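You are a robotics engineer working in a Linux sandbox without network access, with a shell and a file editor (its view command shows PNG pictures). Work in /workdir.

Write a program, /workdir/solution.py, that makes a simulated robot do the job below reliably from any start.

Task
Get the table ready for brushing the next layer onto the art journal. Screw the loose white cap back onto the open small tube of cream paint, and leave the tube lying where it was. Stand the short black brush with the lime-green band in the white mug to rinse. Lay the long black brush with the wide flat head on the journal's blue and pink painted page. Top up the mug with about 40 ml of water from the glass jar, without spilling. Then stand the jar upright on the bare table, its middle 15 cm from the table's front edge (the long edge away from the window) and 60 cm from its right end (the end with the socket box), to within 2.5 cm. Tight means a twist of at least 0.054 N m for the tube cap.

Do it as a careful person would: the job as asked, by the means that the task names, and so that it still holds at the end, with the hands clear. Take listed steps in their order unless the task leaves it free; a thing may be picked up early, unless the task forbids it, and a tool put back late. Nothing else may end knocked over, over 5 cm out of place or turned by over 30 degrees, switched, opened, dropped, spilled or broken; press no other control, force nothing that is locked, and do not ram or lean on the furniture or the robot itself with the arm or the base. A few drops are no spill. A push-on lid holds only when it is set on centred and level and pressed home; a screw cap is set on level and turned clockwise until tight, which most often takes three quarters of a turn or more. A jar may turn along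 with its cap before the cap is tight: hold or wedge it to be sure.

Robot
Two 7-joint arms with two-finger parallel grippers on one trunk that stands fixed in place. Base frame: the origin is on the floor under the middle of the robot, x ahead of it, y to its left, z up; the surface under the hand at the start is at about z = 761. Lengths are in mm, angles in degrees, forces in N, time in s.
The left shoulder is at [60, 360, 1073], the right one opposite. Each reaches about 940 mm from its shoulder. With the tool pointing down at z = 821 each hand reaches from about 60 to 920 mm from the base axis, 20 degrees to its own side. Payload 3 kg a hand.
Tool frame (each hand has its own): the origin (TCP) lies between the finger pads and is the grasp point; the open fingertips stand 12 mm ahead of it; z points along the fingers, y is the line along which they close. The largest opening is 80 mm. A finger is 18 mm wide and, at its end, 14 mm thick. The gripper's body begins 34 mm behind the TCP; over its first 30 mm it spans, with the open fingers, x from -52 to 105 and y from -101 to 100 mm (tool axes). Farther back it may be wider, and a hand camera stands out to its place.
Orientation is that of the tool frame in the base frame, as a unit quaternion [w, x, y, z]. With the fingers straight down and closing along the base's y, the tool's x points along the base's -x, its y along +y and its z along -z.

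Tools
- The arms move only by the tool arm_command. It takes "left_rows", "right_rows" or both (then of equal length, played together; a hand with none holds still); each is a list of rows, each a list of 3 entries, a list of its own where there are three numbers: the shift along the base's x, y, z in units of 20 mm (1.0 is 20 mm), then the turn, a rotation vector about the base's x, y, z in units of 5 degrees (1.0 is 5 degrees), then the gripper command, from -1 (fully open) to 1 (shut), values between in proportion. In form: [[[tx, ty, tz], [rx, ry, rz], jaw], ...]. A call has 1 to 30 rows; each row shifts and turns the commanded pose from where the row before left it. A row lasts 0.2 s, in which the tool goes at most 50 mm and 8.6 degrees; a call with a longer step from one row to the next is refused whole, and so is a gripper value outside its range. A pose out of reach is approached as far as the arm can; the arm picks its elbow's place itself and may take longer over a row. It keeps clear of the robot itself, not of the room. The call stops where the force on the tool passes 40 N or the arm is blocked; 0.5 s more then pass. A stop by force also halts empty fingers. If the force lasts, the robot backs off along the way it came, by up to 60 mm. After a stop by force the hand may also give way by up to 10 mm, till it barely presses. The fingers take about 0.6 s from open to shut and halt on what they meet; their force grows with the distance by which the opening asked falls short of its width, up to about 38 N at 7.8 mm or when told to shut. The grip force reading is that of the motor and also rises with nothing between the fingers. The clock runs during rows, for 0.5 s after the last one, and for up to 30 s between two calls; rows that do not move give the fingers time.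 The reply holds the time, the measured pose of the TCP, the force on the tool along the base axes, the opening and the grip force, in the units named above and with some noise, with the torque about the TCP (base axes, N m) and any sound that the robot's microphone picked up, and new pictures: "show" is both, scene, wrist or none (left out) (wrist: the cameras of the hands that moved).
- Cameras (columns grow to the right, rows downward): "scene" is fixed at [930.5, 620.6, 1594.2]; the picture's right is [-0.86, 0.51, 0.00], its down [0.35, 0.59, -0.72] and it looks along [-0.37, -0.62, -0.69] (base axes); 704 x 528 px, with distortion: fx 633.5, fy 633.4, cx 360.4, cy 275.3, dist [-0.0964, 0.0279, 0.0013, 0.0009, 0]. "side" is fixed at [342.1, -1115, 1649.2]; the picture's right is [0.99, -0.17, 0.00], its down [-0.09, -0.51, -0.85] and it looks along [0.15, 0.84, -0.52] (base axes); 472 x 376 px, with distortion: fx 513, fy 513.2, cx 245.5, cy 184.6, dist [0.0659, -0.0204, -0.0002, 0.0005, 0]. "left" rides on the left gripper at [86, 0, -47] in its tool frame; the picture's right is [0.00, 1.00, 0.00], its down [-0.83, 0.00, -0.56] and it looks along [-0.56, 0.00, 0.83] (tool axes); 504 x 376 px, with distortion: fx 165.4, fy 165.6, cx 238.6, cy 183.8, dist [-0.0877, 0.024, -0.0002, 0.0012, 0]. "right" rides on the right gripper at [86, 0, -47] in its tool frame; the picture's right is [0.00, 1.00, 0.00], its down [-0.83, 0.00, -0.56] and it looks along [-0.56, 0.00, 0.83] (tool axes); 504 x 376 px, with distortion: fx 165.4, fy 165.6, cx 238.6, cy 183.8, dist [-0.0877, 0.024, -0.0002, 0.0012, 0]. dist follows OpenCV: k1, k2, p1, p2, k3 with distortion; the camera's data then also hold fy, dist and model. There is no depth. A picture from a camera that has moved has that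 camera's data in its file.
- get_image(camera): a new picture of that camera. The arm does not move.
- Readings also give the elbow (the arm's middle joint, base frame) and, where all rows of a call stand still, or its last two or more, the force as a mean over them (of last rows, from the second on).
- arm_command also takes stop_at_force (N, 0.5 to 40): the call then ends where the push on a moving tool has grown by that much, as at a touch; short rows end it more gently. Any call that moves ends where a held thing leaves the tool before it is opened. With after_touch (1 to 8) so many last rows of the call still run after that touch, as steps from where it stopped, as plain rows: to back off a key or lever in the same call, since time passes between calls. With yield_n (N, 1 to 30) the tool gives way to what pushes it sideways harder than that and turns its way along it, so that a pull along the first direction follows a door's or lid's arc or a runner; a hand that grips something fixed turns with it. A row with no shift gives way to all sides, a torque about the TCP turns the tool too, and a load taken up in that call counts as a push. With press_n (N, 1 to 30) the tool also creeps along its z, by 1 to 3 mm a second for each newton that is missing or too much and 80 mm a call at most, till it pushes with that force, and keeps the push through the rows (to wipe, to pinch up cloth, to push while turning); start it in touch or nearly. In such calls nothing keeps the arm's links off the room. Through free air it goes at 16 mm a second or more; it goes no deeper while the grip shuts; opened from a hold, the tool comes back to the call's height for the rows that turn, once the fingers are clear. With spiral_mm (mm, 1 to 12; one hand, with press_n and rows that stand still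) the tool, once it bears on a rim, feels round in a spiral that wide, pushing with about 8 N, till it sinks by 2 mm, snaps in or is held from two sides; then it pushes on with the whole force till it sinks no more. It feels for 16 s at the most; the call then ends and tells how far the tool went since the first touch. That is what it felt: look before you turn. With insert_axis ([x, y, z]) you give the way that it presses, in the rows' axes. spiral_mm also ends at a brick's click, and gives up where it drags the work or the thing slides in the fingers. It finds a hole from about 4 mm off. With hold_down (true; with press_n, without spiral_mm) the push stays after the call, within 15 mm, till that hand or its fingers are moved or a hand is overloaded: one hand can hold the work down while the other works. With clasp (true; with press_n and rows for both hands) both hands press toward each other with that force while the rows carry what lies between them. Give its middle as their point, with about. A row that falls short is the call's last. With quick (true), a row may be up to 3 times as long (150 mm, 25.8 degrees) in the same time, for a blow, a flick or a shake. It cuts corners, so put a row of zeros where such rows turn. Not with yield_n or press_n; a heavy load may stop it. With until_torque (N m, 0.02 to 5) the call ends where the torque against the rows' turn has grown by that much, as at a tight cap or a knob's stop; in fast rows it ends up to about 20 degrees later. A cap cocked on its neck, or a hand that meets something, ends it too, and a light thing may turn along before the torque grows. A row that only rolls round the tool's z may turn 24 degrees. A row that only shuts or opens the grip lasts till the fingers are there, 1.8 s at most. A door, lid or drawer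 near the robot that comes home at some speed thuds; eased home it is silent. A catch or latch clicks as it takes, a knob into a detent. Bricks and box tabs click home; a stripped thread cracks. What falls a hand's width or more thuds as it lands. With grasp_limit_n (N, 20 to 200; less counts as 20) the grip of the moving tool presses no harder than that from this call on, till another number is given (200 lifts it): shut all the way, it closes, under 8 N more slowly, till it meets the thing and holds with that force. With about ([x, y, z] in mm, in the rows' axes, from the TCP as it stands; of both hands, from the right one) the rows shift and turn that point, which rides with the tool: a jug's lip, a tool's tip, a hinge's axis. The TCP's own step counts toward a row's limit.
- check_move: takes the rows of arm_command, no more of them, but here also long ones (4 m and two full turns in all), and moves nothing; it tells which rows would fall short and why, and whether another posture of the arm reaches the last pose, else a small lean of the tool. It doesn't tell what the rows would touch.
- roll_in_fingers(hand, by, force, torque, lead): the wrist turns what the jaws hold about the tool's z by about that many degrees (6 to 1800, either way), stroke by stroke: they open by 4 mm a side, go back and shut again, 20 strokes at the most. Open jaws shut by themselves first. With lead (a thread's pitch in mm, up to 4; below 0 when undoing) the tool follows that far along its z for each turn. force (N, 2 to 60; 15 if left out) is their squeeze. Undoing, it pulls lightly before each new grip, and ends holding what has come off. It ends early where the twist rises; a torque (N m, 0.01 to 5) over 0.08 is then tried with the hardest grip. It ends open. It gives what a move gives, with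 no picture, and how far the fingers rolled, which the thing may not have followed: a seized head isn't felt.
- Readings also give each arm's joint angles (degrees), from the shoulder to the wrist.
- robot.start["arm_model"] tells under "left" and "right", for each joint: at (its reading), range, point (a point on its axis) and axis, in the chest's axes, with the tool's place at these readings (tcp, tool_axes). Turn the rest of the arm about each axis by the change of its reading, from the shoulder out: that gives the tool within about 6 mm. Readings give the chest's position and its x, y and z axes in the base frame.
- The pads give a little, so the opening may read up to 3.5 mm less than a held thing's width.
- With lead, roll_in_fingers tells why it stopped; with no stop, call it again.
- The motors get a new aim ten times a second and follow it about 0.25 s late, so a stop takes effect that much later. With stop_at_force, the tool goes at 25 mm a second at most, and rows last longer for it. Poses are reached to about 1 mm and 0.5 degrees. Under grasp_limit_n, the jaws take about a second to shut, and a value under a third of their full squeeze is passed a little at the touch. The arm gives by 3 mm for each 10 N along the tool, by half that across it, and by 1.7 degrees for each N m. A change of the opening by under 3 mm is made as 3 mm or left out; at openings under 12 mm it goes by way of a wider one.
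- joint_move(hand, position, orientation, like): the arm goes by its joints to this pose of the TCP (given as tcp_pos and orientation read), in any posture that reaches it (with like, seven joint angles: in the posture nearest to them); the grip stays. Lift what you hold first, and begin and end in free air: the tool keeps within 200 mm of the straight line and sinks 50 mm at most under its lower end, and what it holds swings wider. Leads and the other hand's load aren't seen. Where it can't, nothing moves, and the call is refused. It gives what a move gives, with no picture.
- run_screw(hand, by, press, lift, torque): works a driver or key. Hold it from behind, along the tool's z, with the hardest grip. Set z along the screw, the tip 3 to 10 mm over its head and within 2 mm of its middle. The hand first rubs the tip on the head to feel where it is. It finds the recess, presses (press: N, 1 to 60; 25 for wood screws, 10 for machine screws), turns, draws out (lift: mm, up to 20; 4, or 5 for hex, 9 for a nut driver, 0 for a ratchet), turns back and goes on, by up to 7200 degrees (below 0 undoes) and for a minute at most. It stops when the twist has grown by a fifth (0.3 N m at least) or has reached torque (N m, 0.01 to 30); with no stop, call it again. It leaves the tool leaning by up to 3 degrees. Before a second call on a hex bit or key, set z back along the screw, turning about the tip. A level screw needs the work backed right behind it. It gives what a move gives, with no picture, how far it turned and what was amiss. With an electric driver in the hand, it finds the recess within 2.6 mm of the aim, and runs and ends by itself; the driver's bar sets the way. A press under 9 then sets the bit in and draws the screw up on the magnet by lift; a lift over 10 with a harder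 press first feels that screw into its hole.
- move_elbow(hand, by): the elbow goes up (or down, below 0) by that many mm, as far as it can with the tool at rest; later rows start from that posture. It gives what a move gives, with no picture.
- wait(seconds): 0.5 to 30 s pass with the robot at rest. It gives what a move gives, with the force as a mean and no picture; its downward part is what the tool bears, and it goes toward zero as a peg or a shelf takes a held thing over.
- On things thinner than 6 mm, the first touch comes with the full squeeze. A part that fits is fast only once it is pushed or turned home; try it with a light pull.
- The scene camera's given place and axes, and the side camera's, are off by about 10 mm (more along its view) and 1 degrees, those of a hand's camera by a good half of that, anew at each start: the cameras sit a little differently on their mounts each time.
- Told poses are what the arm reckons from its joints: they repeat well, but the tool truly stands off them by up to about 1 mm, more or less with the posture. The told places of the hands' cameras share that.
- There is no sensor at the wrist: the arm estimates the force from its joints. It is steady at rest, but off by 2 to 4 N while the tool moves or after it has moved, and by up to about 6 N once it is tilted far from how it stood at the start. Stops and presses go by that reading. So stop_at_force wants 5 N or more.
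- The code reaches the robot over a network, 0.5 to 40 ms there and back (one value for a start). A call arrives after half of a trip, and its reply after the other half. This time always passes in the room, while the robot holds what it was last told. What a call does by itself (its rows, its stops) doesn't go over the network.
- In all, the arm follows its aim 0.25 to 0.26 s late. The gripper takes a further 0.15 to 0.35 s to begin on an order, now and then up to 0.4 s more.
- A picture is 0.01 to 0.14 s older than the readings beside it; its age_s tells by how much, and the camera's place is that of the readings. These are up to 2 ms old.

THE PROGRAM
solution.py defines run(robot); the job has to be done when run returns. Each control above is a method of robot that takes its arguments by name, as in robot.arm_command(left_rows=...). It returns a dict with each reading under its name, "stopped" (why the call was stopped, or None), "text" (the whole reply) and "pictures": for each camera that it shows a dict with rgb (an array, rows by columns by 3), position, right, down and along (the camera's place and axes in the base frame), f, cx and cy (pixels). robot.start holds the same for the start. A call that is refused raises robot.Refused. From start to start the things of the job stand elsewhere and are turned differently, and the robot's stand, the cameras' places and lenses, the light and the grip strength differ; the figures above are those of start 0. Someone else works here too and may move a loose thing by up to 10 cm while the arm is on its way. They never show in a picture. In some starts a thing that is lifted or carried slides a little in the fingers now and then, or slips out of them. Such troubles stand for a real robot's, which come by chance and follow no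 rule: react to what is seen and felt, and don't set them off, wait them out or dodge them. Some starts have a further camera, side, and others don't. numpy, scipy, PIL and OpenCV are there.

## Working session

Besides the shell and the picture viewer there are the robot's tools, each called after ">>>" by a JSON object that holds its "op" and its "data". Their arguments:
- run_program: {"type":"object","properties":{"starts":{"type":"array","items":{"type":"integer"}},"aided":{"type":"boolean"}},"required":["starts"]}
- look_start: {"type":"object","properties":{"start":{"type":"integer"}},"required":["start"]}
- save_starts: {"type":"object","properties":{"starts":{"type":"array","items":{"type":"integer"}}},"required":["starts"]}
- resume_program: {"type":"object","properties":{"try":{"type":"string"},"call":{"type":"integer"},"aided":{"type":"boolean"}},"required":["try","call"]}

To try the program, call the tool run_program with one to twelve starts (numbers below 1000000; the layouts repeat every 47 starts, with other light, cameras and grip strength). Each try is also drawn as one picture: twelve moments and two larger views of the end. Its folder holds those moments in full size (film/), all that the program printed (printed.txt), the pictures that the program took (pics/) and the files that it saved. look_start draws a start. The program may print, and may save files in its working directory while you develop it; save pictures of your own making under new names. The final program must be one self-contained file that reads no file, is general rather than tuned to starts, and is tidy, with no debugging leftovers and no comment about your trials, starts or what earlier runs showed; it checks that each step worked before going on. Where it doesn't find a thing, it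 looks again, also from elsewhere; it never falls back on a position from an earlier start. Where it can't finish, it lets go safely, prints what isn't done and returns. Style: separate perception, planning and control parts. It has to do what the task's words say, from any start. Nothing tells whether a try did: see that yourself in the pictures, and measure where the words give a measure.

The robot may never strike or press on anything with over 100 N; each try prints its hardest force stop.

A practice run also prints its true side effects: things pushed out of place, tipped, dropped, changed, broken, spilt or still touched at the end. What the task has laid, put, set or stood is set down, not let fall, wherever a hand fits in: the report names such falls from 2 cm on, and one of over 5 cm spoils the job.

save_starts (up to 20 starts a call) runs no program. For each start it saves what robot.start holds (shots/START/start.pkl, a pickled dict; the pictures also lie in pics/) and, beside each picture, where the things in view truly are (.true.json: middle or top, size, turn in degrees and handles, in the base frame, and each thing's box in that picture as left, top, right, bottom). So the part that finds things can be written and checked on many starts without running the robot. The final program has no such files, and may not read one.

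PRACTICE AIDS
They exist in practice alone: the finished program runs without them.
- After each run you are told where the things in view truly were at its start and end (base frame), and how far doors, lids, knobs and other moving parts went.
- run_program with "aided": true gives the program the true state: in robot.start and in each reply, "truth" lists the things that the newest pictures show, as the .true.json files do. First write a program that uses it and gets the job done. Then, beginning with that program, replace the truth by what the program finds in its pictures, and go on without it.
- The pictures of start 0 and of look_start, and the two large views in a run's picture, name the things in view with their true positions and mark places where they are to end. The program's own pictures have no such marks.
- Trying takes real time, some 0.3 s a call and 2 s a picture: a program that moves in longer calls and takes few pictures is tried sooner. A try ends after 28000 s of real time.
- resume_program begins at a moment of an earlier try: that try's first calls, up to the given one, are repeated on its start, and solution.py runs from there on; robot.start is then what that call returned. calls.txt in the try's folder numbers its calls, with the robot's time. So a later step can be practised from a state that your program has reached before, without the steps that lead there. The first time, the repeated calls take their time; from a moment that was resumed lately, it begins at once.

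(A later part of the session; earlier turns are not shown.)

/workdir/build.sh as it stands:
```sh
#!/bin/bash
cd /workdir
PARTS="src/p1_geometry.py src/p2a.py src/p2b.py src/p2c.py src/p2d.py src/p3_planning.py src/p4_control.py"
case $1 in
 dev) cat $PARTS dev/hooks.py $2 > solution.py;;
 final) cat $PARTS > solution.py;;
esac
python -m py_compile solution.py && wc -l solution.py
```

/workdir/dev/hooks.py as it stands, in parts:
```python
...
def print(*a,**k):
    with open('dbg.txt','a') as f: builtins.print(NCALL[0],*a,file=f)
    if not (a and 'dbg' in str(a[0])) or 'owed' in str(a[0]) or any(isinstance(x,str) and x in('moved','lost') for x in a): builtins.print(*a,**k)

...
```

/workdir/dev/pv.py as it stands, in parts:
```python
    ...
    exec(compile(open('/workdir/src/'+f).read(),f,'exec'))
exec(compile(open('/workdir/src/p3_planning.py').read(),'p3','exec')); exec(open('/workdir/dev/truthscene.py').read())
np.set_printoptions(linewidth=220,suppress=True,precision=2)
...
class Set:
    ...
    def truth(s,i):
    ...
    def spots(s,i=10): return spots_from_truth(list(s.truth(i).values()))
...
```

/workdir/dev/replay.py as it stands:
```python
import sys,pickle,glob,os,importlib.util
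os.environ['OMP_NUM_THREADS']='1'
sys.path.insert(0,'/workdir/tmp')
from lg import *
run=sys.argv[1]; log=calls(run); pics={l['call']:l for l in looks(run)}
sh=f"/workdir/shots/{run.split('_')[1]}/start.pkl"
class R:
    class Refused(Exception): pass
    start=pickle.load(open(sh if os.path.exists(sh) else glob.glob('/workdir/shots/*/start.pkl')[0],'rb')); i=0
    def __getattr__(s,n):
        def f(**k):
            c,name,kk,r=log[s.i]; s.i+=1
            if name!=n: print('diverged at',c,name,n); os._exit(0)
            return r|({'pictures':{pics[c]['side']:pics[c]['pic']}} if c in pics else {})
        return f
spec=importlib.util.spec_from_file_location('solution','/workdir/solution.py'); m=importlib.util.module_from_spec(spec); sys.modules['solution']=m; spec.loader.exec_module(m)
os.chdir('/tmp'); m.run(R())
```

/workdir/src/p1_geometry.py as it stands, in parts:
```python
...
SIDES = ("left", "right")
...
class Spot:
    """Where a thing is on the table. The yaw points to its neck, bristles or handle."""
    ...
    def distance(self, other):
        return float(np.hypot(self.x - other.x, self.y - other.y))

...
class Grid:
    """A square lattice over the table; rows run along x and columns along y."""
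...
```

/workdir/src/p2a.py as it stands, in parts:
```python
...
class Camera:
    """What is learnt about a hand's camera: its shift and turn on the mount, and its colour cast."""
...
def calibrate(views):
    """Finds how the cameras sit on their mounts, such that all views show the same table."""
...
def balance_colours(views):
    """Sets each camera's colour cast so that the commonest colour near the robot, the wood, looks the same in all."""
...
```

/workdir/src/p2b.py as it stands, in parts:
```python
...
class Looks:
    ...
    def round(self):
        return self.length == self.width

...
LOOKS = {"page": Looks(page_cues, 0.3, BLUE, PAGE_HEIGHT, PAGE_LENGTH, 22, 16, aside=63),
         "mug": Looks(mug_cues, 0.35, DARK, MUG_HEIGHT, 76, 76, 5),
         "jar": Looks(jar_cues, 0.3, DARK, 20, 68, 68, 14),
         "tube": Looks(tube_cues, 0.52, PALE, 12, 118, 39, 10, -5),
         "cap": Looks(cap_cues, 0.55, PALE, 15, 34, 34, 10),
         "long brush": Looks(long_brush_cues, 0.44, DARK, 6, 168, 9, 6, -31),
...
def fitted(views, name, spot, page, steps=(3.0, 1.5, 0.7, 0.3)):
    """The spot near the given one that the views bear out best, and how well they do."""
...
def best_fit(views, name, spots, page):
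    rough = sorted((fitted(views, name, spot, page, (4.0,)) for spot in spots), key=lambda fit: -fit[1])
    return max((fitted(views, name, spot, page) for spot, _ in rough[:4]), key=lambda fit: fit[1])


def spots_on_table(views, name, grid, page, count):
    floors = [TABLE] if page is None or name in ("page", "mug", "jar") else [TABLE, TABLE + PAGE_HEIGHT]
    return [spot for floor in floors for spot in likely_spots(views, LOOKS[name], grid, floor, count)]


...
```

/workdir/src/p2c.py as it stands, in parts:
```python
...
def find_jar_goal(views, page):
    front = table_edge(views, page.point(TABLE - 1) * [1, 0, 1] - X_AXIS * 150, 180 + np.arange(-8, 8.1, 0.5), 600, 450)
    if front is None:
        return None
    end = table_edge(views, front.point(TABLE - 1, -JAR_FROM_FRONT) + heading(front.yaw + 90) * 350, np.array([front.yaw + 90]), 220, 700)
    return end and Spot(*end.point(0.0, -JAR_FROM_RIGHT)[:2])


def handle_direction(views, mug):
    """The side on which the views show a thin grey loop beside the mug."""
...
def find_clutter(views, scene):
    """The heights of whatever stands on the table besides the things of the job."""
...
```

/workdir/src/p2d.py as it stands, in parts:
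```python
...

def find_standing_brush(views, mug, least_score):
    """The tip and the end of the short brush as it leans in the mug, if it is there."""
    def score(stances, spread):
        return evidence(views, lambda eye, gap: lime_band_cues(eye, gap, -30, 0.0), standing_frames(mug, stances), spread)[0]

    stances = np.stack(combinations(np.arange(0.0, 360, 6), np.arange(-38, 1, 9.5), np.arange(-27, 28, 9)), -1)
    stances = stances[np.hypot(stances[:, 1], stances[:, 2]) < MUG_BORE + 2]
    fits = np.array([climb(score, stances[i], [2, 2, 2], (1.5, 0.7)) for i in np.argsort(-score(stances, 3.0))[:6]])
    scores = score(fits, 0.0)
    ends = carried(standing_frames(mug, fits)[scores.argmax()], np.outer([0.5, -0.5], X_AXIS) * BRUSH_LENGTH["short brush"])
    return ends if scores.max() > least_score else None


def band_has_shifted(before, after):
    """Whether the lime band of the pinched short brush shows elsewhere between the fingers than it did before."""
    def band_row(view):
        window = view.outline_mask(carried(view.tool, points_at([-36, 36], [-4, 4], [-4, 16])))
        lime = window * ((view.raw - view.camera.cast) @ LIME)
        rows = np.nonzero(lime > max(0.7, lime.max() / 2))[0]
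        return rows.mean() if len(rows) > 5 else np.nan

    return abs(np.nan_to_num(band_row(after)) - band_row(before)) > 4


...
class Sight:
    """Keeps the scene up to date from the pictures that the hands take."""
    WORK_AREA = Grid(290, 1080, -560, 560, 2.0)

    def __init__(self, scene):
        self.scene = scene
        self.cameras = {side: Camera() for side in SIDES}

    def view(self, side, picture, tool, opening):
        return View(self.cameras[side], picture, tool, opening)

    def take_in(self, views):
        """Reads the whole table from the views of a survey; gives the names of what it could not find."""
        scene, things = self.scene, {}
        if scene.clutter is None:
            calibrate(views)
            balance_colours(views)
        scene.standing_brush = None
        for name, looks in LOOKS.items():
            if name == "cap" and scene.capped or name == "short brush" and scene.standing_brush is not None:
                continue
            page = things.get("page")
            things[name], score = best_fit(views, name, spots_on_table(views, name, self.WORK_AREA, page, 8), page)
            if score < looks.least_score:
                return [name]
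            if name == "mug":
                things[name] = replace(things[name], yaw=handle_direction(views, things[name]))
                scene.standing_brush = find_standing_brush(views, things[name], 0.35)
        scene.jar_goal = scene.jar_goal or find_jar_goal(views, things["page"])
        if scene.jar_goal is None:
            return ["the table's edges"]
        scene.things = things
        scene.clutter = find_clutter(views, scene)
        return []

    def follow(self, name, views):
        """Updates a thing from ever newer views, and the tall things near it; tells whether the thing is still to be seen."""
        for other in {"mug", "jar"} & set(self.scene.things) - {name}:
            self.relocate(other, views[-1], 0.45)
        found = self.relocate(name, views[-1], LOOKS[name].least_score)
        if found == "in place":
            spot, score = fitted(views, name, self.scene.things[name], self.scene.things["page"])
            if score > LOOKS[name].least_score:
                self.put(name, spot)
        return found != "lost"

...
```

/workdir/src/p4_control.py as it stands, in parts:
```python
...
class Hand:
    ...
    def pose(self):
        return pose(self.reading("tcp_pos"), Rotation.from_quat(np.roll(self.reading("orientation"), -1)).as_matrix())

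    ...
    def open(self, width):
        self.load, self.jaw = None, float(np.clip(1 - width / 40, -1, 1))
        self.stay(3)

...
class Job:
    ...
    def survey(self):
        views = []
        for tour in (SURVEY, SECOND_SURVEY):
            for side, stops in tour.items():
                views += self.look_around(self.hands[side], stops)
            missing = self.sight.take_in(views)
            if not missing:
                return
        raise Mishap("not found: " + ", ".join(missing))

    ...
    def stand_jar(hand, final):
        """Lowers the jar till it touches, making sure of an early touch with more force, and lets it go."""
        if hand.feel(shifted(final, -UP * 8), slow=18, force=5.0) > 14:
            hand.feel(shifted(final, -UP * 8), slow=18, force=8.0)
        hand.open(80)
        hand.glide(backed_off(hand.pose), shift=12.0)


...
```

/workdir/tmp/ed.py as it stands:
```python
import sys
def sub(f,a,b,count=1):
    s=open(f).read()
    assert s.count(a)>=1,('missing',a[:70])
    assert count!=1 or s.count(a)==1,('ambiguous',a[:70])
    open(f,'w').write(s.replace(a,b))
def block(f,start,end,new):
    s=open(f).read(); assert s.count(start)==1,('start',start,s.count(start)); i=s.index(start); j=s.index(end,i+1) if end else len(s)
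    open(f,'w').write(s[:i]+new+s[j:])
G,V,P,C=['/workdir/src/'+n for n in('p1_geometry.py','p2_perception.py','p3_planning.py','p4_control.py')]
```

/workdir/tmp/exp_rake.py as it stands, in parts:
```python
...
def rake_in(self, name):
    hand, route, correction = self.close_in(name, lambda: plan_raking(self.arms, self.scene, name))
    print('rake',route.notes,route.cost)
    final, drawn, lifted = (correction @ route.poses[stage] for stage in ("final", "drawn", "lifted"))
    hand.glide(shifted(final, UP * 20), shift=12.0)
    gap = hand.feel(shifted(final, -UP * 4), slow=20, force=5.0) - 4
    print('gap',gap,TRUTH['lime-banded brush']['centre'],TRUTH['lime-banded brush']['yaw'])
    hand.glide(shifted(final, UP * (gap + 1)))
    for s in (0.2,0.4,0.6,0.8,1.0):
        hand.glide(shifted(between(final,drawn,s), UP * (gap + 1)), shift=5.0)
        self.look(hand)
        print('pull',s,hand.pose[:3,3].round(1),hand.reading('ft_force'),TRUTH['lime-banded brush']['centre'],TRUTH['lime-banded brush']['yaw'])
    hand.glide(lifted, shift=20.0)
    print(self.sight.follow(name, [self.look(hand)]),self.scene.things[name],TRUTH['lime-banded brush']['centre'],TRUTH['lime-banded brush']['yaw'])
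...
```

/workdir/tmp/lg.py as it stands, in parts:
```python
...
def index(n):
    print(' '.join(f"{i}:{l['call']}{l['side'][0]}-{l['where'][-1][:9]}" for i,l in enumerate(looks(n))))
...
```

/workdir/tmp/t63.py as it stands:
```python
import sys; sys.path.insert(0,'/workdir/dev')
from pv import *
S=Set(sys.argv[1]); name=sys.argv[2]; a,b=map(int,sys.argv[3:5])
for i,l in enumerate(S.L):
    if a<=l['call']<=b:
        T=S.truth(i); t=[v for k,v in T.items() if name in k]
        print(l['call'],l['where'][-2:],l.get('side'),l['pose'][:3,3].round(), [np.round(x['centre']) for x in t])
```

```bash
cd /workdir && grep -n "long brush\|held_jar\|trouble\|stand_jar" runs/039_start110/dbg.txt | cut -c1-170 | head -40; cat src/p2b.py | sed -n 1,232p
```

```text
6:44   dbg take_in best_fit long brush [ 703.1 -214.3 -161.4] 0.6
31:199   dbg fetch_brush brush_grip long brush [110. -12.   0.   0.   0.] [-0.  0. -0.]
36:233   dbg relocate best_fit long brush [ 667.7  220.4 -152.1] 0.46
44:274   dbg check_jar find_held_jar [ 1.6 -1.6 -1.6]
45:278   dbg check_jar find_held_jar [-1.   2.  13.7]
46:279 trouble: the jar has slid between the pads
47:282   dbg put_jar_at_goal find_held_jar [-0.7  0.4  4.5]
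48:285   dbg stand_jar feel right 8.6
55:337   dbg take_in best_fit long brush [ 667.7  221.5 -151.5] 0.43
60:379   dbg take_in best_fit long brush [ 667.7  221.4 -151.5] 0.42
61:379 trouble: not found: long brush
66:424   dbg take_in best_fit long brush [ 667.6  221.3 -151.3] 0.42
71:466   dbg take_in best_fit long brush [ 667.6  221.3 -151.3] 0.41
72:466 trouble: not found: long brush
77:511   dbg take_in best_fit long brush [ 667.6  221.6 -151.5] 0.42
82:553   dbg take_in best_fit long brush [ 667.7  221.4 -151.5] 0.41
83:553 trouble: not found: long brush
88:598   dbg take_in best_fit long brush [ 667.2  221.2 -151.5] 0.42
93:640   dbg take_in best_fit long brush [ 667.2  221.2 -151.5] 0.42
94:640 trouble: not found: long brush
99:685   dbg take_in best_fit long brush [ 667.3  221.2 -151.3] 0.42
104:727   dbg take_in best_fit long brush [ 667.3  221.1 -151.3] 0.42
105:727 trouble: not found: long brush
110:772   dbg take_in best_fit long brush [ 667.6  221.6 -151.5] 0.42
115:814   dbg take_in best_fit long brush [ 667.3  221.3 -151.4] 0.41
116:814 trouble: not found: long brush
121:859   dbg take_in best_fit long brush [ 668.   221.6 -151.5] 0.42
126:901   dbg take_in best_fit long brush [ 667.6  221.6 -151.6] 0.42
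127:901 trouble: not found: long brush
132:946   dbg take_in best_fit long brush [ 667.7  221.6 -151.5] 0.43
137:988   dbg take_in best_fit long brush [ 667.7  221.3 -151.3] 0.42
138:988 trouble: not found: long brush
143:1033   dbg take_in best_fit long brush [ 667.6  221.6 -151.5] 0.42
148:1075   dbg take_in best_fit long brush [ 667.6  221.6 -151.5] 0.42
149:1075 trouble: not found: long brush
154:1120   dbg take_in best_fit long brush [ 667.6  221.6 -151.5] 0.42
159:1162   dbg take_in best_fit long brush [ 667.7  221.6 -151.5] 0.42
160:1162 trouble: not found: long brush
165:1207   dbg take_in best_fit long brush [ 667.5  221.2 -151.3] 0.42
170:1249   dbg take_in best_fit long brush [ 667.5  221.5 -151.5] 0.41


# ---- how the things look. A tone weighs the three colours so that the expected contrast comes to about 1.

DARK, PALE, GLASS, YELLOW = np.array([[-0.45, -0.45, 0], [-1.4, 0, 2.8], [-3.0, 0, 5], [1.0, 3, -4]])
GREEN, LIME, PINK, BLUE, VIOLET, TAN = np.array([[-6.0, 6, 0], [-0.5, 2, -1.5], [2.0, -4, 2], [-2.5, 0, 2.5], [0, -4, 4.0], [-3.0, 8, -5]])
X_AXIS, Y_AXIS = np.eye(3)[:2]


@dataclass
class Cue:
    """Pairs of points in a thing's frame. The first of each pair shows more of the tone than the second."""
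    more: np.ndarray
    less: np.ndarray
    tone: np.ndarray
    weight: float = 1.0


def points_at(x, y, z):
    return np.stack(combinations(*map(np.atleast_1d, (x, y, z))), -1).astype(float)


def border(points, outward, tone, gap, weight=1.0):
    return Cue(points - gap * outward, points + gap * outward, tone, weight)


def flanks(eye, centres, widths, depths, tone, gap, weight=1.0):
    """Both outlines of a rod as the eye sees them; its half width lies along y."""
    outward = unit(np.cross(centres[-1] - centres[0], centres - eye))
    reach = np.sqrt(widths ** 2 * outward[..., 1] ** 2 + depths ** 2 * (1 - outward[..., 1] ** 2))[..., None]
    more, less = (np.concatenate([centres + outward * offset, centres - outward * offset], -2)
                  for offset in ((reach - gap).clip(0), reach + gap))
    return Cue(more, less, tone, weight)


def drum_outline(eye, radius, height):
    """The outline of an upright cylinder, and the level directions away from it."""
    outward = ring(1, 0, 32)
    facing = ((eye - outward * radius) * outward).sum(-1, keepdims=True) > 0
    return outward * radius + UP * height * ~facing, outward


def cap_cues(eye, gap):
    return [border(*drum_outline(eye, CAP_RADIUS - 0.3, CAP_HEIGHT - 1.5), PALE, gap),
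            Cue(ring(9, CAP_HEIGHT), ring(CAP_RADIUS + 12, 6), PALE, 0.5)]


def tube_cues(eye, gap):
    along = np.linspace(-61, 46, 14)
    centres = along[:, None] * [1, 0, np.tan(np.radians(TUBE_SLOPE))] + UP * 10.5
    widths, depths = np.interp(along, [-65, 50], [23, TUBE_RADIUS]), np.interp(along, [-53, 0, 50], [1, 11.5, TUBE_RADIUS])
    stripe = points_at([-25, -10, 5, 20], -10, 0) + np.outer([14, 19, 23, 27], UP)
    return [flanks(eye, centres[:7], widths[:7], depths[:7], PALE, gap), flanks(eye, centres[7:], widths[7:], depths[7:], PALE, gap),
            border(points_at(-65, np.linspace(-20, 20, 7), 1.5), -X_AXIS, PALE, gap),
            Cue(stripe, stripe * [1, -1, 1], TAN, 0.4)]


def handle_cue(eye, along, radii, height, gap):
    radii = np.interp(along, *radii)
    return flanks(eye, points_at(along, 0, height), radii, radii, DARK, gap, 2.0)


def lime_band_cues(eye, gap, stop, height=4.5):
    """The short brush's handle, from its end up to the stop."""
    band = points_at([-80, -77, -74], 0, height)
    return [handle_cue(eye, np.linspace(-66, stop, 12), ([-87, 15, 42], [2.8, 4.6, 4.2]), height, gap),
            Cue(band, band + X_AXIS * 17, LIME), border(points_at(-70.5, 0, height + 1.5), X_AXIS, LIME, gap, 0.3)]


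def short_brush_cues(eye, gap):
    return lime_band_cues(eye, gap, 38) + [border(points_at(42, [-1, 1], 7), X_AXIS, DARK, gap, 0.5),
                                           Cue(points_at(83, [-2, 2], 5), points_at(60, [-1, 1], 6), PINK, 0.5)]


def long_brush_cues(eye, gap):
    along = np.r_[np.linspace(-110, -2, 12), 34, 41, 48]
    head = points_at(109, [-6, -2, 2, 6], 7)
    return [handle_cue(eye, along, ([-115, -10, 53], [3, 5.8, 5]), 6, gap),
            border(points_at([-115, 53], 0, 8), np.outer([-1, 1], X_AXIS), DARK, gap, 0.7),
            Cue(np.vstack([head, head]), np.vstack([head - X_AXIS * 16, head + X_AXIS * 17]), DARK)]


def mug_cues(eye, gap):
    outward = ring(1, 0, 40)
    return [Cue(ring(MUG_BORE - gap, MUG_HEIGHT, 40), ring(MUG_BORE + min(gap, 2), MUG_HEIGHT, 40), DARK, 2.0),
            Cue(outward * 26 + UP * MUG_HEIGHT, ring(MUG_BORE + 2, MUG_HEIGHT, 40), DARK)]


def glass_ring_cues(eye, gap):
    """The bright rings of the jar's rim and thread."""
    cues = []
    for radius, z, thickness in JAR_RINGS:
        centres = ring(radius, z, 32)
        outward = unit(np.cross(np.cross(UP, centres), centres - eye))
        more, less = (np.concatenate([centres + outward * offset, centres - outward * offset], -2)
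                      for offset in (max(thickness - gap, 0), thickness + gap))
        cues.append(Cue(more, less, GLASS, 1.5 if z == JAR_RINGS[0][1] else 0.5))
    return cues


def jar_cues(eye, gap):
    radii = np.full(6, JAR_RADIUS)
    base = turn(UP, yaw_of(eye[..., 0, :]))[..., None, :, :] @ heading(np.linspace(-60, 60, 12))[..., None]
    from_aside = np.clip(np.mean(np.hypot(eye[..., 0], eye[..., 1]) / eye[..., 2]) / 0.3, 0.1, 1)
    return [flanks(eye, points_at(0, 0, np.linspace(12, 48, 6)), radii, radii, DARK * 2, gap, from_aside),
            border(base[..., 0] * JAR_RADIUS + UP * 5, base[..., 0], DARK * 2, gap, 0.6 * from_aside)] + glass_ring_cues(eye, gap)


def page_cues(eye, gap):
    along, top = np.linspace(-95, 95, 20), PAGE_HEIGHT
    sides, ends = points_at(along, [-PAGE_WIDTH / 2, PAGE_WIDTH / 2], top), points_at([-PAGE_LENGTH / 2, PAGE_LENGTH / 2], np.linspace(-70, 70, 15), top)
    return [border(sides, np.sign(sides * Y_AXIS), GLASS * 0.6, gap), border(ends, np.sign(ends * X_AXIS), GLASS * 0.6, gap),
            Cue(points_at(along, [-64, 64], top), points_at(along, [-6, 6], top), BLUE)]


@dataclass
class Looks:
    """How a thing is searched for: as a patch of one tone in a top view at some height, then by its cues."""
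    cues: object
    least_score: float
    tone: np.ndarray
    height: float
    length: float
    width: float
    surround: float
    ahead: float = 0.0
    aside: float = 0.0

    @property
    def round(self):
        return self.length == self.width

    def outside(self, offsets, yaw):
        """How far points lie outside the patch, given their offsets from its middle."""
        local = np.abs(np.abs(offsets @ turn(UP, yaw)[:2, :2]) - [0, self.aside])
        return np.linalg.norm(local, axis=-1) - self.width / 2 if self.round else (local - [self.length / 2, self.width / 2]).max(-1)


LOOKS = {"page": Looks(page_cues, 0.3, BLUE, PAGE_HEIGHT, PAGE_LENGTH, 22, 16, aside=63),
         "mug": Looks(mug_cues, 0.35, DARK, MUG_HEIGHT, 76, 76, 5),
         "jar": Looks(jar_cues, 0.3, DARK, 20, 68, 68, 14),
         "tube": Looks(tube_cues, 0.52, PALE, 12, 118, 39, 10, -5),
         "cap": Looks(cap_cues, 0.55, PALE, 15, 34, 34, 10),
         "long brush": Looks(long_brush_cues, 0.44, DARK, 6, 168, 9, 6, -31),
         "short brush": Looks(short_brush_cues, 0.44, DARK, 4.5, 112, 7, 6, -14)}


# ---- finding things

MOVED_REACH = 114.0


def evidence(views, cues, frames, spread=0.0):
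    """How well the views bear out the cues in each of the frames, from -1 to 1, and the share of them that is seen."""
    total = weight = seen = 0.0
    for view in views:
        eye = carried(np.linalg.inv(frames), view.centre[None])
        pixel = float(np.linalg.norm(eye, axis=-1).mean()) / view.matrix[0, 0]
        parts = cues(eye, max(spread, 1.1 * pixel))
        pairs = [np.stack(np.broadcast_arrays(carried(frames, cue.more), carried(frames, cue.less))) for cue in parts]
        more, less = view.colours(np.concatenate(pairs, -2))
        counts = [pair.shape[-2] for pair in pairs]
        support = np.tanh(((more - less) * np.repeat([cue.tone for cue in parts], counts, 0)).sum(-1))
        shares = np.isfinite(support) * np.repeat([cue.weight / count for cue, count in zip(parts, counts)], counts)
        total = total + (np.nan_to_num(support) * shares).sum(-1) / pixel ** 2
        weight = weight + shares.sum(-1) / pixel ** 2
        seen = np.maximum(seen, shares.sum(-1) / sum(cue.weight for cue in parts))
    return total / np.maximum(weight, 1e-9) * np.minimum(1, seen / 0.4), seen


def climb(score, start, scales, steps):
    """Pattern search for the best parameters, by ever smaller steps; score takes parameter sets and the step."""
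    best = np.array(start, float)
    moves = np.stack(combinations(*[[0.0, -scale, scale] if scale else [0.0] for scale in scales]), -1)
    for step in steps:
        for _ in range(4):
            choice = int(np.argmax(score(best + moves * step, step)))
            best = best + moves[choice] * step
            if not choice:
                break
    return best


def top_view(views, grid, z, tone):
    """The tone that most views show on a level plane, each view taken against its own surroundings."""
    points = grid.points(z)
    layers = np.array([np.where(view.sharpness(points) > 0.14, view.colours(points) @ tone, np.nan) for view in views], np.float32)
    coarse = [blurred(layer[::6, ::6], 10 / grid.step) for layer in layers]
    layers -= [cv2.resize(np.nan_to_num(layer, nan=np.nan_to_num(layer).sum() / max(np.isfinite(layer).sum(), 1)), grid.shape[::-1])
               for layer in coarse]
    return median_of(layers)


def median_of(layers):
    """The median along the first axis, leaving out what is not a number."""
    ordered, count = np.sort(layers, 0), np.isfinite(layers).sum(0)[None]
    return sum(np.take_along_axis(ordered, index.clip(0), 0)[0] for index in ((count - 1) // 2, count // 2)) / 2


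def likely_spots(views, looks, grid, floor, count):
    """The places and turns at which the thing's patch stands out most in the top view."""
    image = np.nan_to_num(top_view(views, grid, floor + looks.height, looks.tone)).clip(-1.2, 1.2)
    reach = int((np.hypot(looks.length / 2, looks.width / 2 + looks.aside) + looks.surround) / grid.step) + 1
    offsets = np.moveaxis(np.mgrid[-reach:reach + 1, -reach:reach + 1], 0, -1) * grid.step
    yaws, responses = [0.0] if looks.round else np.arange(0, 180, min(8, 35 * looks.width / looks.length + 1.5)), []
    for yaw in yaws:
        inner, outer = ((0.5 - (looks.outside(offsets, yaw) - margin) / grid.step).clip(0, 1) for margin in (0, looks.surround))
        kernel = inner / inner.sum() - (outer - inner) / (outer - inner).sum()
        responses.append(cv2.filter2D(image, -1, kernel, borderType=cv2.BORDER_CONSTANT))
    best, turns, places, spots = np.max(responses, 0), np.argmax(responses, 0), grid.points(0)[..., :2], []
    for _ in range(count):
        cell = np.unravel_index(best.argmax(), best.shape)
        yaw = yaws[turns[cell]]
        spots += [Spot(*(places[cell] - looks.ahead * heading(way)[:2]), wrap(way)) for way in [yaw, yaw + 180][:2 - looks.round]]
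        offsets = places - places[cell]
        best[(looks.outside(offsets, yaw) < 5) | (np.linalg.norm(offsets, axis=-1) < 15)] = -np.inf
    return spots


def resting_frames(name, places, page):
    """Frames of a thing at places given as x, y and yaw. It may lie on the journal, and a brush may lean on it."""
    frames = pose(places * [1, 1, 0] + UP * TABLE, turn(UP, places[:, 2]))
    if page is None or name in ("page", "mug", "jar"):
        return frames
    along = np.linspace(-0.5, 0.5, 21) * BRUSH_LENGTH.get(name, 0.0)
    over = on_page(page, carried(frames.mean(0), np.outer(along, X_AXIS)), -2)
    if over[10] or not over.any():
        return shifted(frames, UP * PAGE_HEIGHT * over[10])
    edge = along[over][np.abs(along[over]).argmin()]
    slope = PAGE_HEIGHT / (edge + np.sign(edge) * along[-1])
    return frames @ pose(UP * abs(slope) * along[-1], turn(-Y_AXIS, np.degrees(slope)))
```

View /workdir/runs/039_start110/film.png

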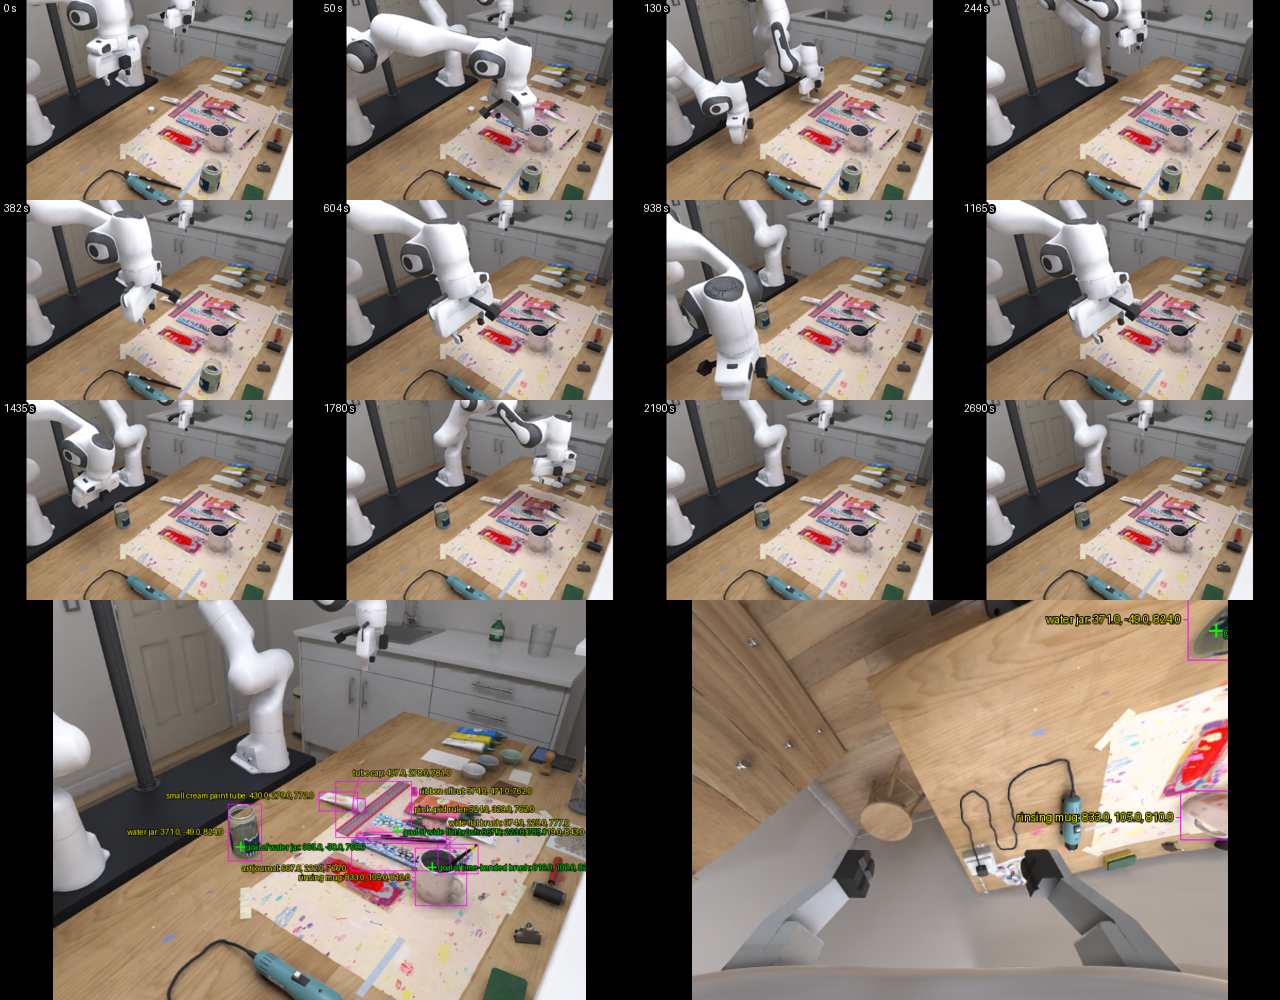

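```bash
cd /workdir && sed -n 500,640p src/p4_control.py; grep -n "class Spot" -A40 src/p1_geometry.py; python - <<'E'
import glob,re,collections,numpy as np
D=collections.defaultdict(list)
for f in glob.glob('runs/03[6-9]_*/dbg.txt'):
    if '110' in f: continue
    for l in open(f):
        m=re.search(r'take_in best_fit ([a-z ]+) \[.*\] ([\d.-]+)',l)
        if m: D[m[1]].append((float(m[2]),f[5:17],l.split()[0]))
for f in glob.glob('runs/03[0-5]_*/dbg.txt')+glob.glob('runs/02[4-9]_*/dbg.txt'):
    for l in open(f):
        m=re.search(r'dbg found ([a-z ]+) \[.*\] ([\d.-]+)',l)
        if m: D[m[1]].append((float(m[2]),f[5:17],l.split()[0]))
for k,v in D.items(): v.sort(); print(k,len(v),np.median([x[0] for x in v]),v[:6])
E
```

```text
    # ---- the water

    def pour_and_set_jar(self):
        """Pours and stands the jar in its place, then looks how much has run out; pours again if it was too little."""
        scene, lag, volume = self.scene, 0.0, self.water_in_jar()
        self.first_volume = self.first_volume or volume
        for _ in range(TRIES):
            owed = POUR_ML - (self.first_volume - volume)
            if owed < POUR_TOLERANCE:
                if scene.things["jar"].distance(scene.jar_goal) > 12:
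                    self.move_jar_to_goal()
                return
            tilts = pouring_tilts(volume, max(owed, LEAST_POUR))
            self.pour(tilts + lag)
            before, volume = volume, self.water_in_jar()
            lag += 0.6 * tilt_shortfall(before, tilts, before - volume)
        raise Mishap("too little water has run out")

    def water_in_jar(self):
        """How much the standing jar holds, from pictures taken straight down into it."""
        hand, route, correction = self.close_in("jar", lambda: plan_look_into_jar(self.arms, self.scene))
        levels = []
        for step in (10, 5, 0):
            hand.glide(shifted(correction @ route.poses["final"], UP * step))
            view = self.look(hand, 1.0)
            levels.append(water_level(view, fitted([view], "jar", self.scene.things["jar"], None)[0]))
        hand.glide(route.poses["above"])
        if levels.count(None) > 1:
            raise Mishap("the water in the jar cannot be made out")
        return jar_volume(0.0, np.median([level for level in levels if level]))

    def move_jar_to_goal(self):
        self.put_jar_at_goal(self.fetch("jar", lambda: plan_jar_fetching(self.arms, self.scene), 55, 68)[0])

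    def pour(self, tilts):
        scene = self.scene
        if plan_pouring(self.arms, scene) is None:
            self.move_jar_to_goal()
        hand, route = self.fetch("jar", lambda: plan_pouring(self.arms, scene), 64, 76)
        mug = scene.things["mug"]
        self.check_jar_and_mug(hand, mug)
        beside = displacement("mug", mug, scene.things["mug"]) @ route.poses["beside"]
        hand.glide(beside, shift=18.0, spin=4.0)
        try:
            self.tip_jar(hand, route, mug, tilts)
        finally:
            if hand.load:
                hand.glide(beside, shift=18.0, spin=4.0)
        self.put_jar_at_goal(hand)

    def check_jar(self, hand):
        """Looks where the jar sits between the pads; gives the view."""
        view = self.look(hand)
        hand.load.held = find_held_jar(view, hand.load.held)
        if hand.load.held[2, 3] > JAR_GRIP_HEIGHT + 8:
            raise Mishap("the jar has slid between the pads")
        return view

    def check_jar_and_mug(self, hand, planned_mug):
        view = self.check_jar(hand)
        if not self.sight.follow("mug", [view]) or self.scene.things["mug"].distance(planned_mug) > 20:
            raise Mishap("the mug has been moved")

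    def tip_jar(self, hand, route, planned_mug, tilts):
        """Tips the jar to just short of its brim, checks the mug, the grip and the reach once more, and pours briskly."""
        def holding(tilts, **where):
            return tipped_jar(self.scene, route.notes["direction"], np.array(tilts), hand.load.held, route.notes["aside"], **where)

        seat = np.linalg.inv(hand.load.held)
        hand.glide(holding(LEANING_TILT, **LEANING), shift=12.0, spin=3.0)
        self.check_jar_and_mug(hand, planned_mug)
        try:
            hand.glide(*holding(np.linspace(LEANING_TILT, tilts[0], 3)[1:]), shift=10.0, spin=2.5)
            self.check_jar(hand)
            if abs((np.linalg.inv(hand.load.held) - seat)[2, 3] + 0.35) > self.swivel_allowed:
                self.swivel_allowed += 0.3
                raise Mishap("the jar has swivelled between the pads")
            if not hand.can_play(holding(tilts[1:])) or hand.play(holding(tilts[1:])):
                raise Mishap("the arm could not make the pour")
        finally:
            if hand.load:
                hand.glide(*holding(np.linspace(tilts[0], LEANING_TILT, 3)[:2]), holding(LEANING_TILT, **LEANING), shift=12.0, spin=4.0)

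    def put_jar_at_goal(self, hand):
        """Carries the jar to its place; if it has slid or there is no safe way, stands it down where it is."""
        scene = self.scene
        route = not hand.load.slid and plan_jar_setting(hand.arm, scene, hand.pose, hand.posture, hand.load.held, scene.jar_goal)
        if not route:
            self.stand_jar(hand, shifted(hand.pose, UP * (TABLE + JAR_GRIP_HEIGHT - hand.pose[2, 3])))
            raise Mishap("the jar had to be stood down on the way")
        hand.glide(*(route.poses[stage] for stage in ("level", "midway", "above")), shift=20.0, spin=4.0)
        final = route.poses["final"] @ np.linalg.inv(hand.load.held) @ find_held_jar(self.look(hand), hand.load.held)
        hand.glide(shifted(final, UP * 20), shift=12.0, spin=4.0)
        self.stand_jar(hand, final)
        views = [self.look(hand)]
        hand.glide(route.poses["away"])
        self.confirm("jar", hand, scene.jar_goal, 12, views + [self.look(hand)])

    @staticmethod
    def stand_jar(hand, final):
        """Lowers the jar till it touches, making sure of an early touch with more force, and lets it go."""
        if hand.feel(shifted(final, -UP * 8), slow=18, force=5.0) > 14:
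            hand.feel(shifted(final, -UP * 8), slow=18, force=8.0)
        hand.open(80)
        hand.glide(backed_off(hand.pose), shift=12.0)


def run(robot):
    job = Job(robot)
    steps = {"screw the cap onto the tube": job.cap_tube,
             "stand the short brush in the mug": job.stand_short_brush,
             "lay the long brush on the page": job.lay_long_brush,
             "top up the mug and stand the jar in its place": job.pour_and_set_jar}
    undone = list(itertools.dropwhile(lambda task: job.persist(steps[task]), steps))
    job.finish()
    print("not done: " + "; ".join(undone) if undone else "all done")
46:class Spot:
47-    """Where a thing is on the table. The yaw points to its neck, bristles or handle."""
48-    x: float
49-    y: float
50-    yaw: float = 0.0
51-
52-    @property
53-    def along(self):
54-        return heading(self.yaw)
55-
56-    def point(self, z, ahead=0.0):
57-        return np.array([self.x, self.y, 0.0]) + np.multiply.outer(z, UP) + np.multiply.outer(ahead, self.along)
58-
59-    def distance(self, other):
60-        return float(np.hypot(self.x - other.x, self.y - other.y))
61-
62-    def differs(self, other, reach=10.0, angle=15.0):
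63-        return self.distance(other) > reach or abs(wrap(self.yaw - other.yaw)) > angle
64-
65-
66-@dataclass
67-class Scene:
68-    """All that is known of the table."""
69-    things: dict = field(default_factory=dict)
70-    clutter: np.ndarray = None
71-    capped: bool = False
72-    standing_brush: np.ndarray = None
73-    jar_goal: Spot = None
74-
75-
76-def unit(v):
77-    v = np.asarray(v, float)
78-    return v / np.maximum(np.linalg.norm(v, axis=-1, keepdims=True), 1e-9)
79-
80-
81-def wrap(degrees):
82-    return (degrees + 180.0) % 360.0 - 180.0
83-
84-
85-def heading(yaw):
86-    a = np.radians(yaw)
page 185 0.62 [(0.48, '032_start24/', '130'), (0.53, '033_start54/', '44'), (0.54, '035_start65/', '44'), (0.55, '032_start24/', '44'), (0.56, '033_start53/', '44'), (0.56, '034_start48/', '44')]
mug 173 0.69 [(0.57, '033_start30/', '164'), (0.57, '033_start30/', '44'), (0.57, '035_start30/', '164'), (0.57, '035_start30/', '44'), (0.59, '035_start61/', '109'), (0.59, '035_start61/', '44')]
jar 173 0.51 [(0.15, '034_start58/', '367'), (0.16, '034_start58/', '217'), (0.41, '030_start4/d', '44'), (0.42, '035_start65/', '44'), (0.42, '037_start75/', '209'), (0.43, '032_start21/', '129')]
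tube 171 0.8 [(0.72, '031_start13/', '316'), (0.74, '032_start23/', '142'), (0.74, '034_start48/', '44'), (0.74, '035_start60/', '44'), (0.74, '035_start61/', '109'), (0.74, '035_start61/', '44')]
cap 123 0.76 [(0.69, '033_start54/', '44'), (0.69, '034_start48/', '44'), (0.7, '032_start23/', '44'), (0.7, '032_start24/', '44'), (0.71, '031_start14/', '44'), (0.71, '032_start27/', '44')]
long brush 171 0.7 [(0.48, '032_start22/', '201'), (0.52, '032_start20/', '351'), (0.52, '037_start80/', '322'), (0.54, '032_start19/', '270'), (0.54, '037_start75/', '346'), (0.56, '033_start32/', '446')]
short brush 157 0.73 [(0.4, '037_start77/', '434'), (0.56, '033_start30/', '44'), (0.56, '035_start30/', '44'), (0.57, '033_start30/', '164'), (0.58, '035_start30/', '164'), (0.61, '031_start16/', '127')]
```

```bash
cd /workdir && grep -n "jar\|trouble\|done" runs/034_start58/dbg.txt | cut -c1-170 | head -40; python tmp/t63.py 34_58 "water jar" 150 420 | awk '{print $1,$(NF-2),$(NF-1),$NF}' | uniq -f1
```

```text
3:44   dbg found jar [ 819. -266.    0.] 0.53
14:159 trouble: the jar has swivelled between the pads
17:217   dbg found jar [1032.4 -249.2    0. ] 0.16
20:259   dbg found jar [ 390.  -251.1    0. ] 0.47
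28:309 trouble: the jar has swivelled between the pads
31:367   dbg found jar [1024.3   44.     0. ] 0.15
34:409   dbg found jar [ 373.5 -245.8    0. ] 0.54
150 372., -247., 836.])]
154 [array([853., -66., 877.])]
157 [array([868., -69., 882.])]
163 387., -250., 863.])]
170 390., -252., 824.])]
300 391., -252., 858.])]
304 [array([854., -64., 877.])]
307 [array([851., -62., 891.])]
313 373., -246., 860.])]
320 373., -246., 824.])]
```

```bash
cd /workdir && cat > tmp/t75.py <<'E'
import sys; sys.path.insert(0,'/workdir/dev')
from pv import *
src=open('/workdir/src/p2d.py').read()
a=src.index('def find_standing_brush'); b=src.index('def band_has_shifted')
exec(src[a:b].replace('return ends if scores.max() > least_score else None','return scores.max()'))
runs=[f'37_{i}' for i in (70,71,72,73,74,75,76,77,78,79,80,94)]+[f'39_{i}' for i in (110,171,96,98,102,124)]+['32_19','32_20','32_22','33_32']
for run in runs[int(sys.argv[1])::2]:
    S=Set(run); idx=[i for i,l in enumerate(S.L) if 'look_around' in l['where']]
    groups=[]
    for i in idx:
        if groups and groups[-1][-1]==i-1 and len(groups[-1])<11: groups[-1].append(i)
        else: groups.append([i])
    o=[]
    for g in groups[:5]:
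        if len(g)<11: continue
        sp=S.spots(g[-1]); T=S.truth(g[-1]); V=[S.view(i) for i in g]
        mug=fitted(V,'mug',sp['mug'],None)[0]
        o.append((S.L[g[-1]]['call'],'IN' if T['lime-banded brush']['centre'][2]>800 else '--',round(float(find_standing_brush(V,mug,0)),2)))
    print(run,o,flush=True)
E
(python tmp/t75.py 0 > tmp/a.txt & python tmp/t75.py 1 > tmp/b.txt; wait); cat tmp/a.txt tmp/b.txt
```

```text
37_70 [(44, '--', 0.18)]
37_72 [(44, '--', 0.17), (129, '--', 0.17), (213, '--', 0.17)]
37_74 [(44, '--', 0.18)]
37_76 [(44, '--', 0.15)]
37_78 [(44, '--', 0.23), (162, '--', 0.23)]
37_80 [(44, '--', 0.17), (107, '--', 0.16), (212, '--', 0.15), (322, 'IN', 0.6)]
39_110 [(44, '--', 0.13), (337, 'IN', 0.53), (386, 'IN', 0.67), (431, 'IN', 0.56), (476, 'IN', 0.66)]
39_96 [(44, '--', 0.12), (129, '--', 0.12), (214, '--', 0.13)]
39_102 [(44, '--', 0.19)]
32_19 [(44, '--', 0.17), (270, 'IN', 0.54)]
32_22 [(44, '--', 0.23), (201, 'IN', 0.78)]
37_71 [(44, '--', 0.16)]
37_73 [(44, '--', 0.21)]
37_75 [(44, '--', 0.17), (209, 'IN', 0.6), (346, 'IN', 0.6)]
37_77 [(44, '--', 0.14), (107, '--', 0.14), (191, '--', 0.14), (434, 'IN', 0.35)]
37_79 [(44, '--', 0.2)]
37_94 [(44, '--', 0.21), (160, '--', 0.2)]
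39_171 [(44, '--', 0.12), (160, '--', 0.12)]
39_98 [(44, '--', 0.2), (160, '--', 0.2)]
39_124 [(44, '--', 0.14)]
32_20 [(44, '--', 0.18), (228, 'IN', 0.66), (351, 'IN', 0.65)]
33_32 [(44, '--', 0.18), (128, '--', 0.17), (212, '--', 0.17), (446, 'IN', 0.68)]
```

```bash
cd /workdir && python - <<'E'
import sys; sys.path.insert(0,'tmp')
from ed import *
D='/workdir/src/p2d.py'
sub(D,'''        self.cameras = {side: Camera() for side in SIDES}
''','''        self.cameras = {side: Camera() for side in SIDES}
        self.strictness = 1.0
''')
block(D,'    def take_in(self, views):','    def follow(self','''    def take_in(self, views):
        """Reads the whole table from the views of a survey; gives the names of what it could not find.

        Fainter evidence will do for a thing that is where it was last seen, and after surveys in vain.
        """
        scene, things, standing = self.scene, {}, None
        if scene.clutter is None:
            calibrate(views)
            balance_colours(views)
        for name, looks in LOOKS.items():
            if name == "cap" and scene.capped or name == "short brush" and standing is not None:
                continue
            page, known = things.get("page"), [scene.things[name]] if name in scene.things else []
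            things[name], score = best_fit(views, name, spots_on_table(views, name, self.WORK_AREA, page, 8) + known, page)
            unmoved = known and known[0].distance(things[name]) < 12
            if score < looks.least_score * (0.6 if unmoved else self.strictness):
                self.strictness = max(self.LEAST_STRICTNESS, self.strictness - 0.04)
                return [name]
            if name == "mug":
                things[name] = replace(things[name], yaw=handle_direction(views, things[name]))
                strictness = self.strictness if scene.standing_brush is None else self.LEAST_STRICTNESS
                standing = find_standing_brush(views, things[name], 0.35 * strictness)
        scene.jar_goal = scene.jar_goal or find_jar_goal(views, things["page"])
        if scene.jar_goal is None:
            return ["the table's edges"]
        scene.things, scene.standing_brush, self.strictness = things, standing, 1.0
        scene.clutter = find_clutter(views, scene)
        return []

''')
sub(D,'''    WORK_AREA = Grid(290, 1080, -560, 560, 2.0)
''','''    WORK_AREA = Grid(290, 1080, -560, 560, 2.0)
    LEAST_STRICTNESS = 0.75
''')
sub(C,'''        if not route:
            self.stand_jar(''','''        if not route:
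            scene.things["jar"] = Spot(*hand.pose[:2, 3])
            self.stand_jar(''')
E
sed -n 324,383p src/p4_control.py; cat src/p2c.py | sed -n 1,52p
```

```text
    def cap_tube(self):
        scene, turner, holder = self.scene, self.hands["right"], self.hands["left"]
        if scene.capped:
            if scene.things["tube"].differs(self.tube_home, 12, 10):
                self.shift_tube_home()
            return
        if self.tube_home is not None and plan_tube_grip(holder.arm, scene) is None:
            self.shift_tube_home()
        _, route = self.fetch("cap", lambda: plan_cap_grip(turner.arm, scene), 30, 38)
        turner.glide(route.poses["waiting"], shift=25.0)
        _, route = self.fetch("tube", lambda: plan_tube_grip(holder.arm, scene), 30, 46)
        turner.check_load()
        holder.glide(*(route.poses[stage] for stage in ("turned", "tipped", "shown")), shift=20.0, spin=5.0)
        self.set_cap_on_neck(turner, holder)
        self.screw_on(turner, holder)
        self.put_tube_home(holder)

    def set_cap_on_neck(self, turner, holder):
        """Looks at the neck from three sides and lowers the cap onto it."""
        guess = carried(holder.pose, NECK_IN_HAND[None])[0]
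        stops, views = neck_viewpoints(guess), []
        turner.glide(shifted(turner.pose, UP * (stops[0, 2, 3] + 25 - turner.pose[2, 3])), shifted(stops[0], UP * 25), shift=30.0)
        for stop in stops:
            turner.glide(stop)
            views.append(self.look(turner))
        holder.check_load()
        neck = find_neck(views, guess)
        if neck is None:
            raise Mishap("the tube's neck cannot be made out")
        touching = pose(neck + UP * (CAP_GRIP_HEIGHT - 1.5), CAPPING_AXES)
        turner.glide(shifted(touching, UP * 16), shifted(touching, UP * 7), shift=12.0)
        turner.feel(shifted(touching, -UP * 12), slow=19)
        turner.stay(5, press_n=6)

    def screw_on(self, turner, holder):
        cap, turner.load = turner.load, None
        reply = turner.call("roll_in_fingers", hand=turner.side, by=720, force=20, torque=CAP_TORQUE, lead=CAP_LEAD)
        if "torque" not in (reply["stopped"] or "") or reply["fingers rolled"] < 250:
            turner.call("roll_in_fingers", hand=turner.side, by=-720, force=20, lead=-CAP_LEAD)
            turner.shut()
            turner.load = cap
            turner.glide(shifted(turner.pose, UP * 30), shift=5.0)
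            raise Mishap("the cap did not run down its thread")
        self.scene.capped = True
        turner.open(70)
        turner.glide(shifted(turner.pose, UP * 40))
        holder.check_load()

    def put_cap_down(self, hand):
        waiting = waiting_pose(self.scene)
        height = max(hand.pose[2, 3] + 30, waiting[2, 3])
        hand.glide(shifted(hand.pose, UP * 30), shifted(waiting, UP * (height - waiting[2, 3])), waiting, shift=25.0)
        hand.feel(shifted(waiting, UP * (TABLE + CAP_GRIP_HEIGHT - waiting[2, 3])), slow=10)
        hand.open(56)
        hand.glide(waiting)

    def shift_tube_home(self):
        self.put_tube_home(self.fetch("tube", lambda: plan_tube_shift(self.arms, self.scene, self.tube_home), 30, 46)[0])



def likeness(colours, tint, tolerance):
    """From 1 for colours of this tint, however bright, down to 0 for others."""
    return np.exp(-((colours - colours[..., 1:2] - tint) ** 2).sum(-1) / tolerance ** 2)


def table_edge(views, inside, yaws, length, reach):
    """The first straight line, going from a point towards one of the yaws, at which the wood ends. Gives a spot on it."""
    depths, outward = np.arange(0.0, reach, 2), heading(yaws)[:, None, None]
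    points = inside + depths[:, None, None] * outward + np.linspace(-0.5, 0.5, 24)[:, None] * length * heading(yaws + 90)[:, None, None]
    layers = []
    for view in views:
        wood, inner, outer = (view.colours(points + offset * outward) for offset in (-14, -2.5, 2.5))
        step = likeness(wood, WOOD_TINT, 0.15) * np.tanh(1.5 * np.linalg.norm(inner - outer, axis=-1))
        layers.append(np.where(view.sharpness(points) > 0.14, step, np.nan))
    strength = ndimage.gaussian_filter1d(np.nan_to_num(median_of(np.array(layers))).mean(-1), 1.5, 1)
    if strength.max() < 0.1:
        return None
    first = np.argmax(strength.max(0) > 0.5 * strength.max())
    way, depth = np.unravel_index(strength[:, :first + 12].argmax(), (len(yaws), len(depths[:first + 12])))
    return Spot(*(inside + depths[depth] * heading(yaws[way]))[:2], yaws[way])


def find_jar_goal(views, page):
    front = table_edge(views, page.point(TABLE - 1) * [1, 0, 1] - X_AXIS * 150, 180 + np.arange(-8, 8.1, 0.5), 600, 450)
    if front is None:
        return None
    end = table_edge(views, front.point(TABLE - 1, -JAR_FROM_FRONT) + heading(front.yaw + 90) * 350, np.array([front.yaw + 90]), 220, 700)
    return end and Spot(*end.point(0.0, -JAR_FROM_RIGHT)[:2])


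def handle_direction(views, mug):
    """The side on which the views show a thin grey loop beside the mug."""
    loop = np.array([[48, 54, 61, 65, 67, 68, 67, 64, 60, 54], [0.0] * 10, [80, 80, 76, 70, 63, 55, 48, 40, 32, 27]]).T
    yaws = np.arange(-180.0, 180, 3)
    points, ridges = carried(pose(mug.point(TABLE), turn(UP, yaws)), loop), []
    for view in views:
        across = 8.5 * unit(np.cross(np.gradient(points, axis=1), points - view.centre))
        middle, left, right = (view.colours(points + side * across) for side in (0, -1, 1))
        ridge = np.linalg.norm(2 * middle - left - right, axis=-1) - np.linalg.norm(left - right, axis=-1)
        greyer = np.minimum((middle - left) @ VIOLET, (middle - right) @ VIOLET)
        support = likeness(middle, MUG_TINT, 0.1) * (np.tanh(3 * ridge) + np.tanh(3 * greyer))
        sight = points[..., None, :] + np.arange(0, 150, 6)[:, None] * unit(view.centre - points)[..., None, :] - mug.point(TABLE)
        hidden = ((np.linalg.norm(sight[..., :2], axis=-1) < MUG_RADIUS + 3) & (sight[..., 2] < MUG_HEIGHT + 3)).any(-1)
        ridges.append(np.where(hidden, np.nan, support * view.sharpness(points) ** 2))
    ridges = np.concatenate(ridges, 1)
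    score = np.nansum(ridges - np.nanmedian(ridges), 1) / np.sqrt(np.isfinite(ridges).sum(1) + 4)
    return float(yaws[ndimage.gaussian_filter1d(score, 0.8, mode="wrap").argmax()])


def height_map(views, hidden):
```

```bash
cd /workdir && ./build.sh dev && python dev/replay.py 37_70 | tail -3; grep -n "Relief(scene" src/p3_planning.py | tail -5
```

```text
2331 solution.py
  dbg owed -2.4 149.3
all done
cpu 57
665:    return with_jar_setting(arms, scene, pouring_routes(arms, scene, Relief(scene, ["jar"]), batches=8, size=120), "beside")
676:                                      Relief(scene)))
693:    return with_jar_setting(arms, scene, fetching_routes(arms, scene, Relief(scene, ["jar"])), "lifted")
711:    relief = Relief(scene, ["jar", "short brush"])
738:    return cheapest([feasible_routes(options, Relief(scene, ["jar"]), posture, size=72)])
```

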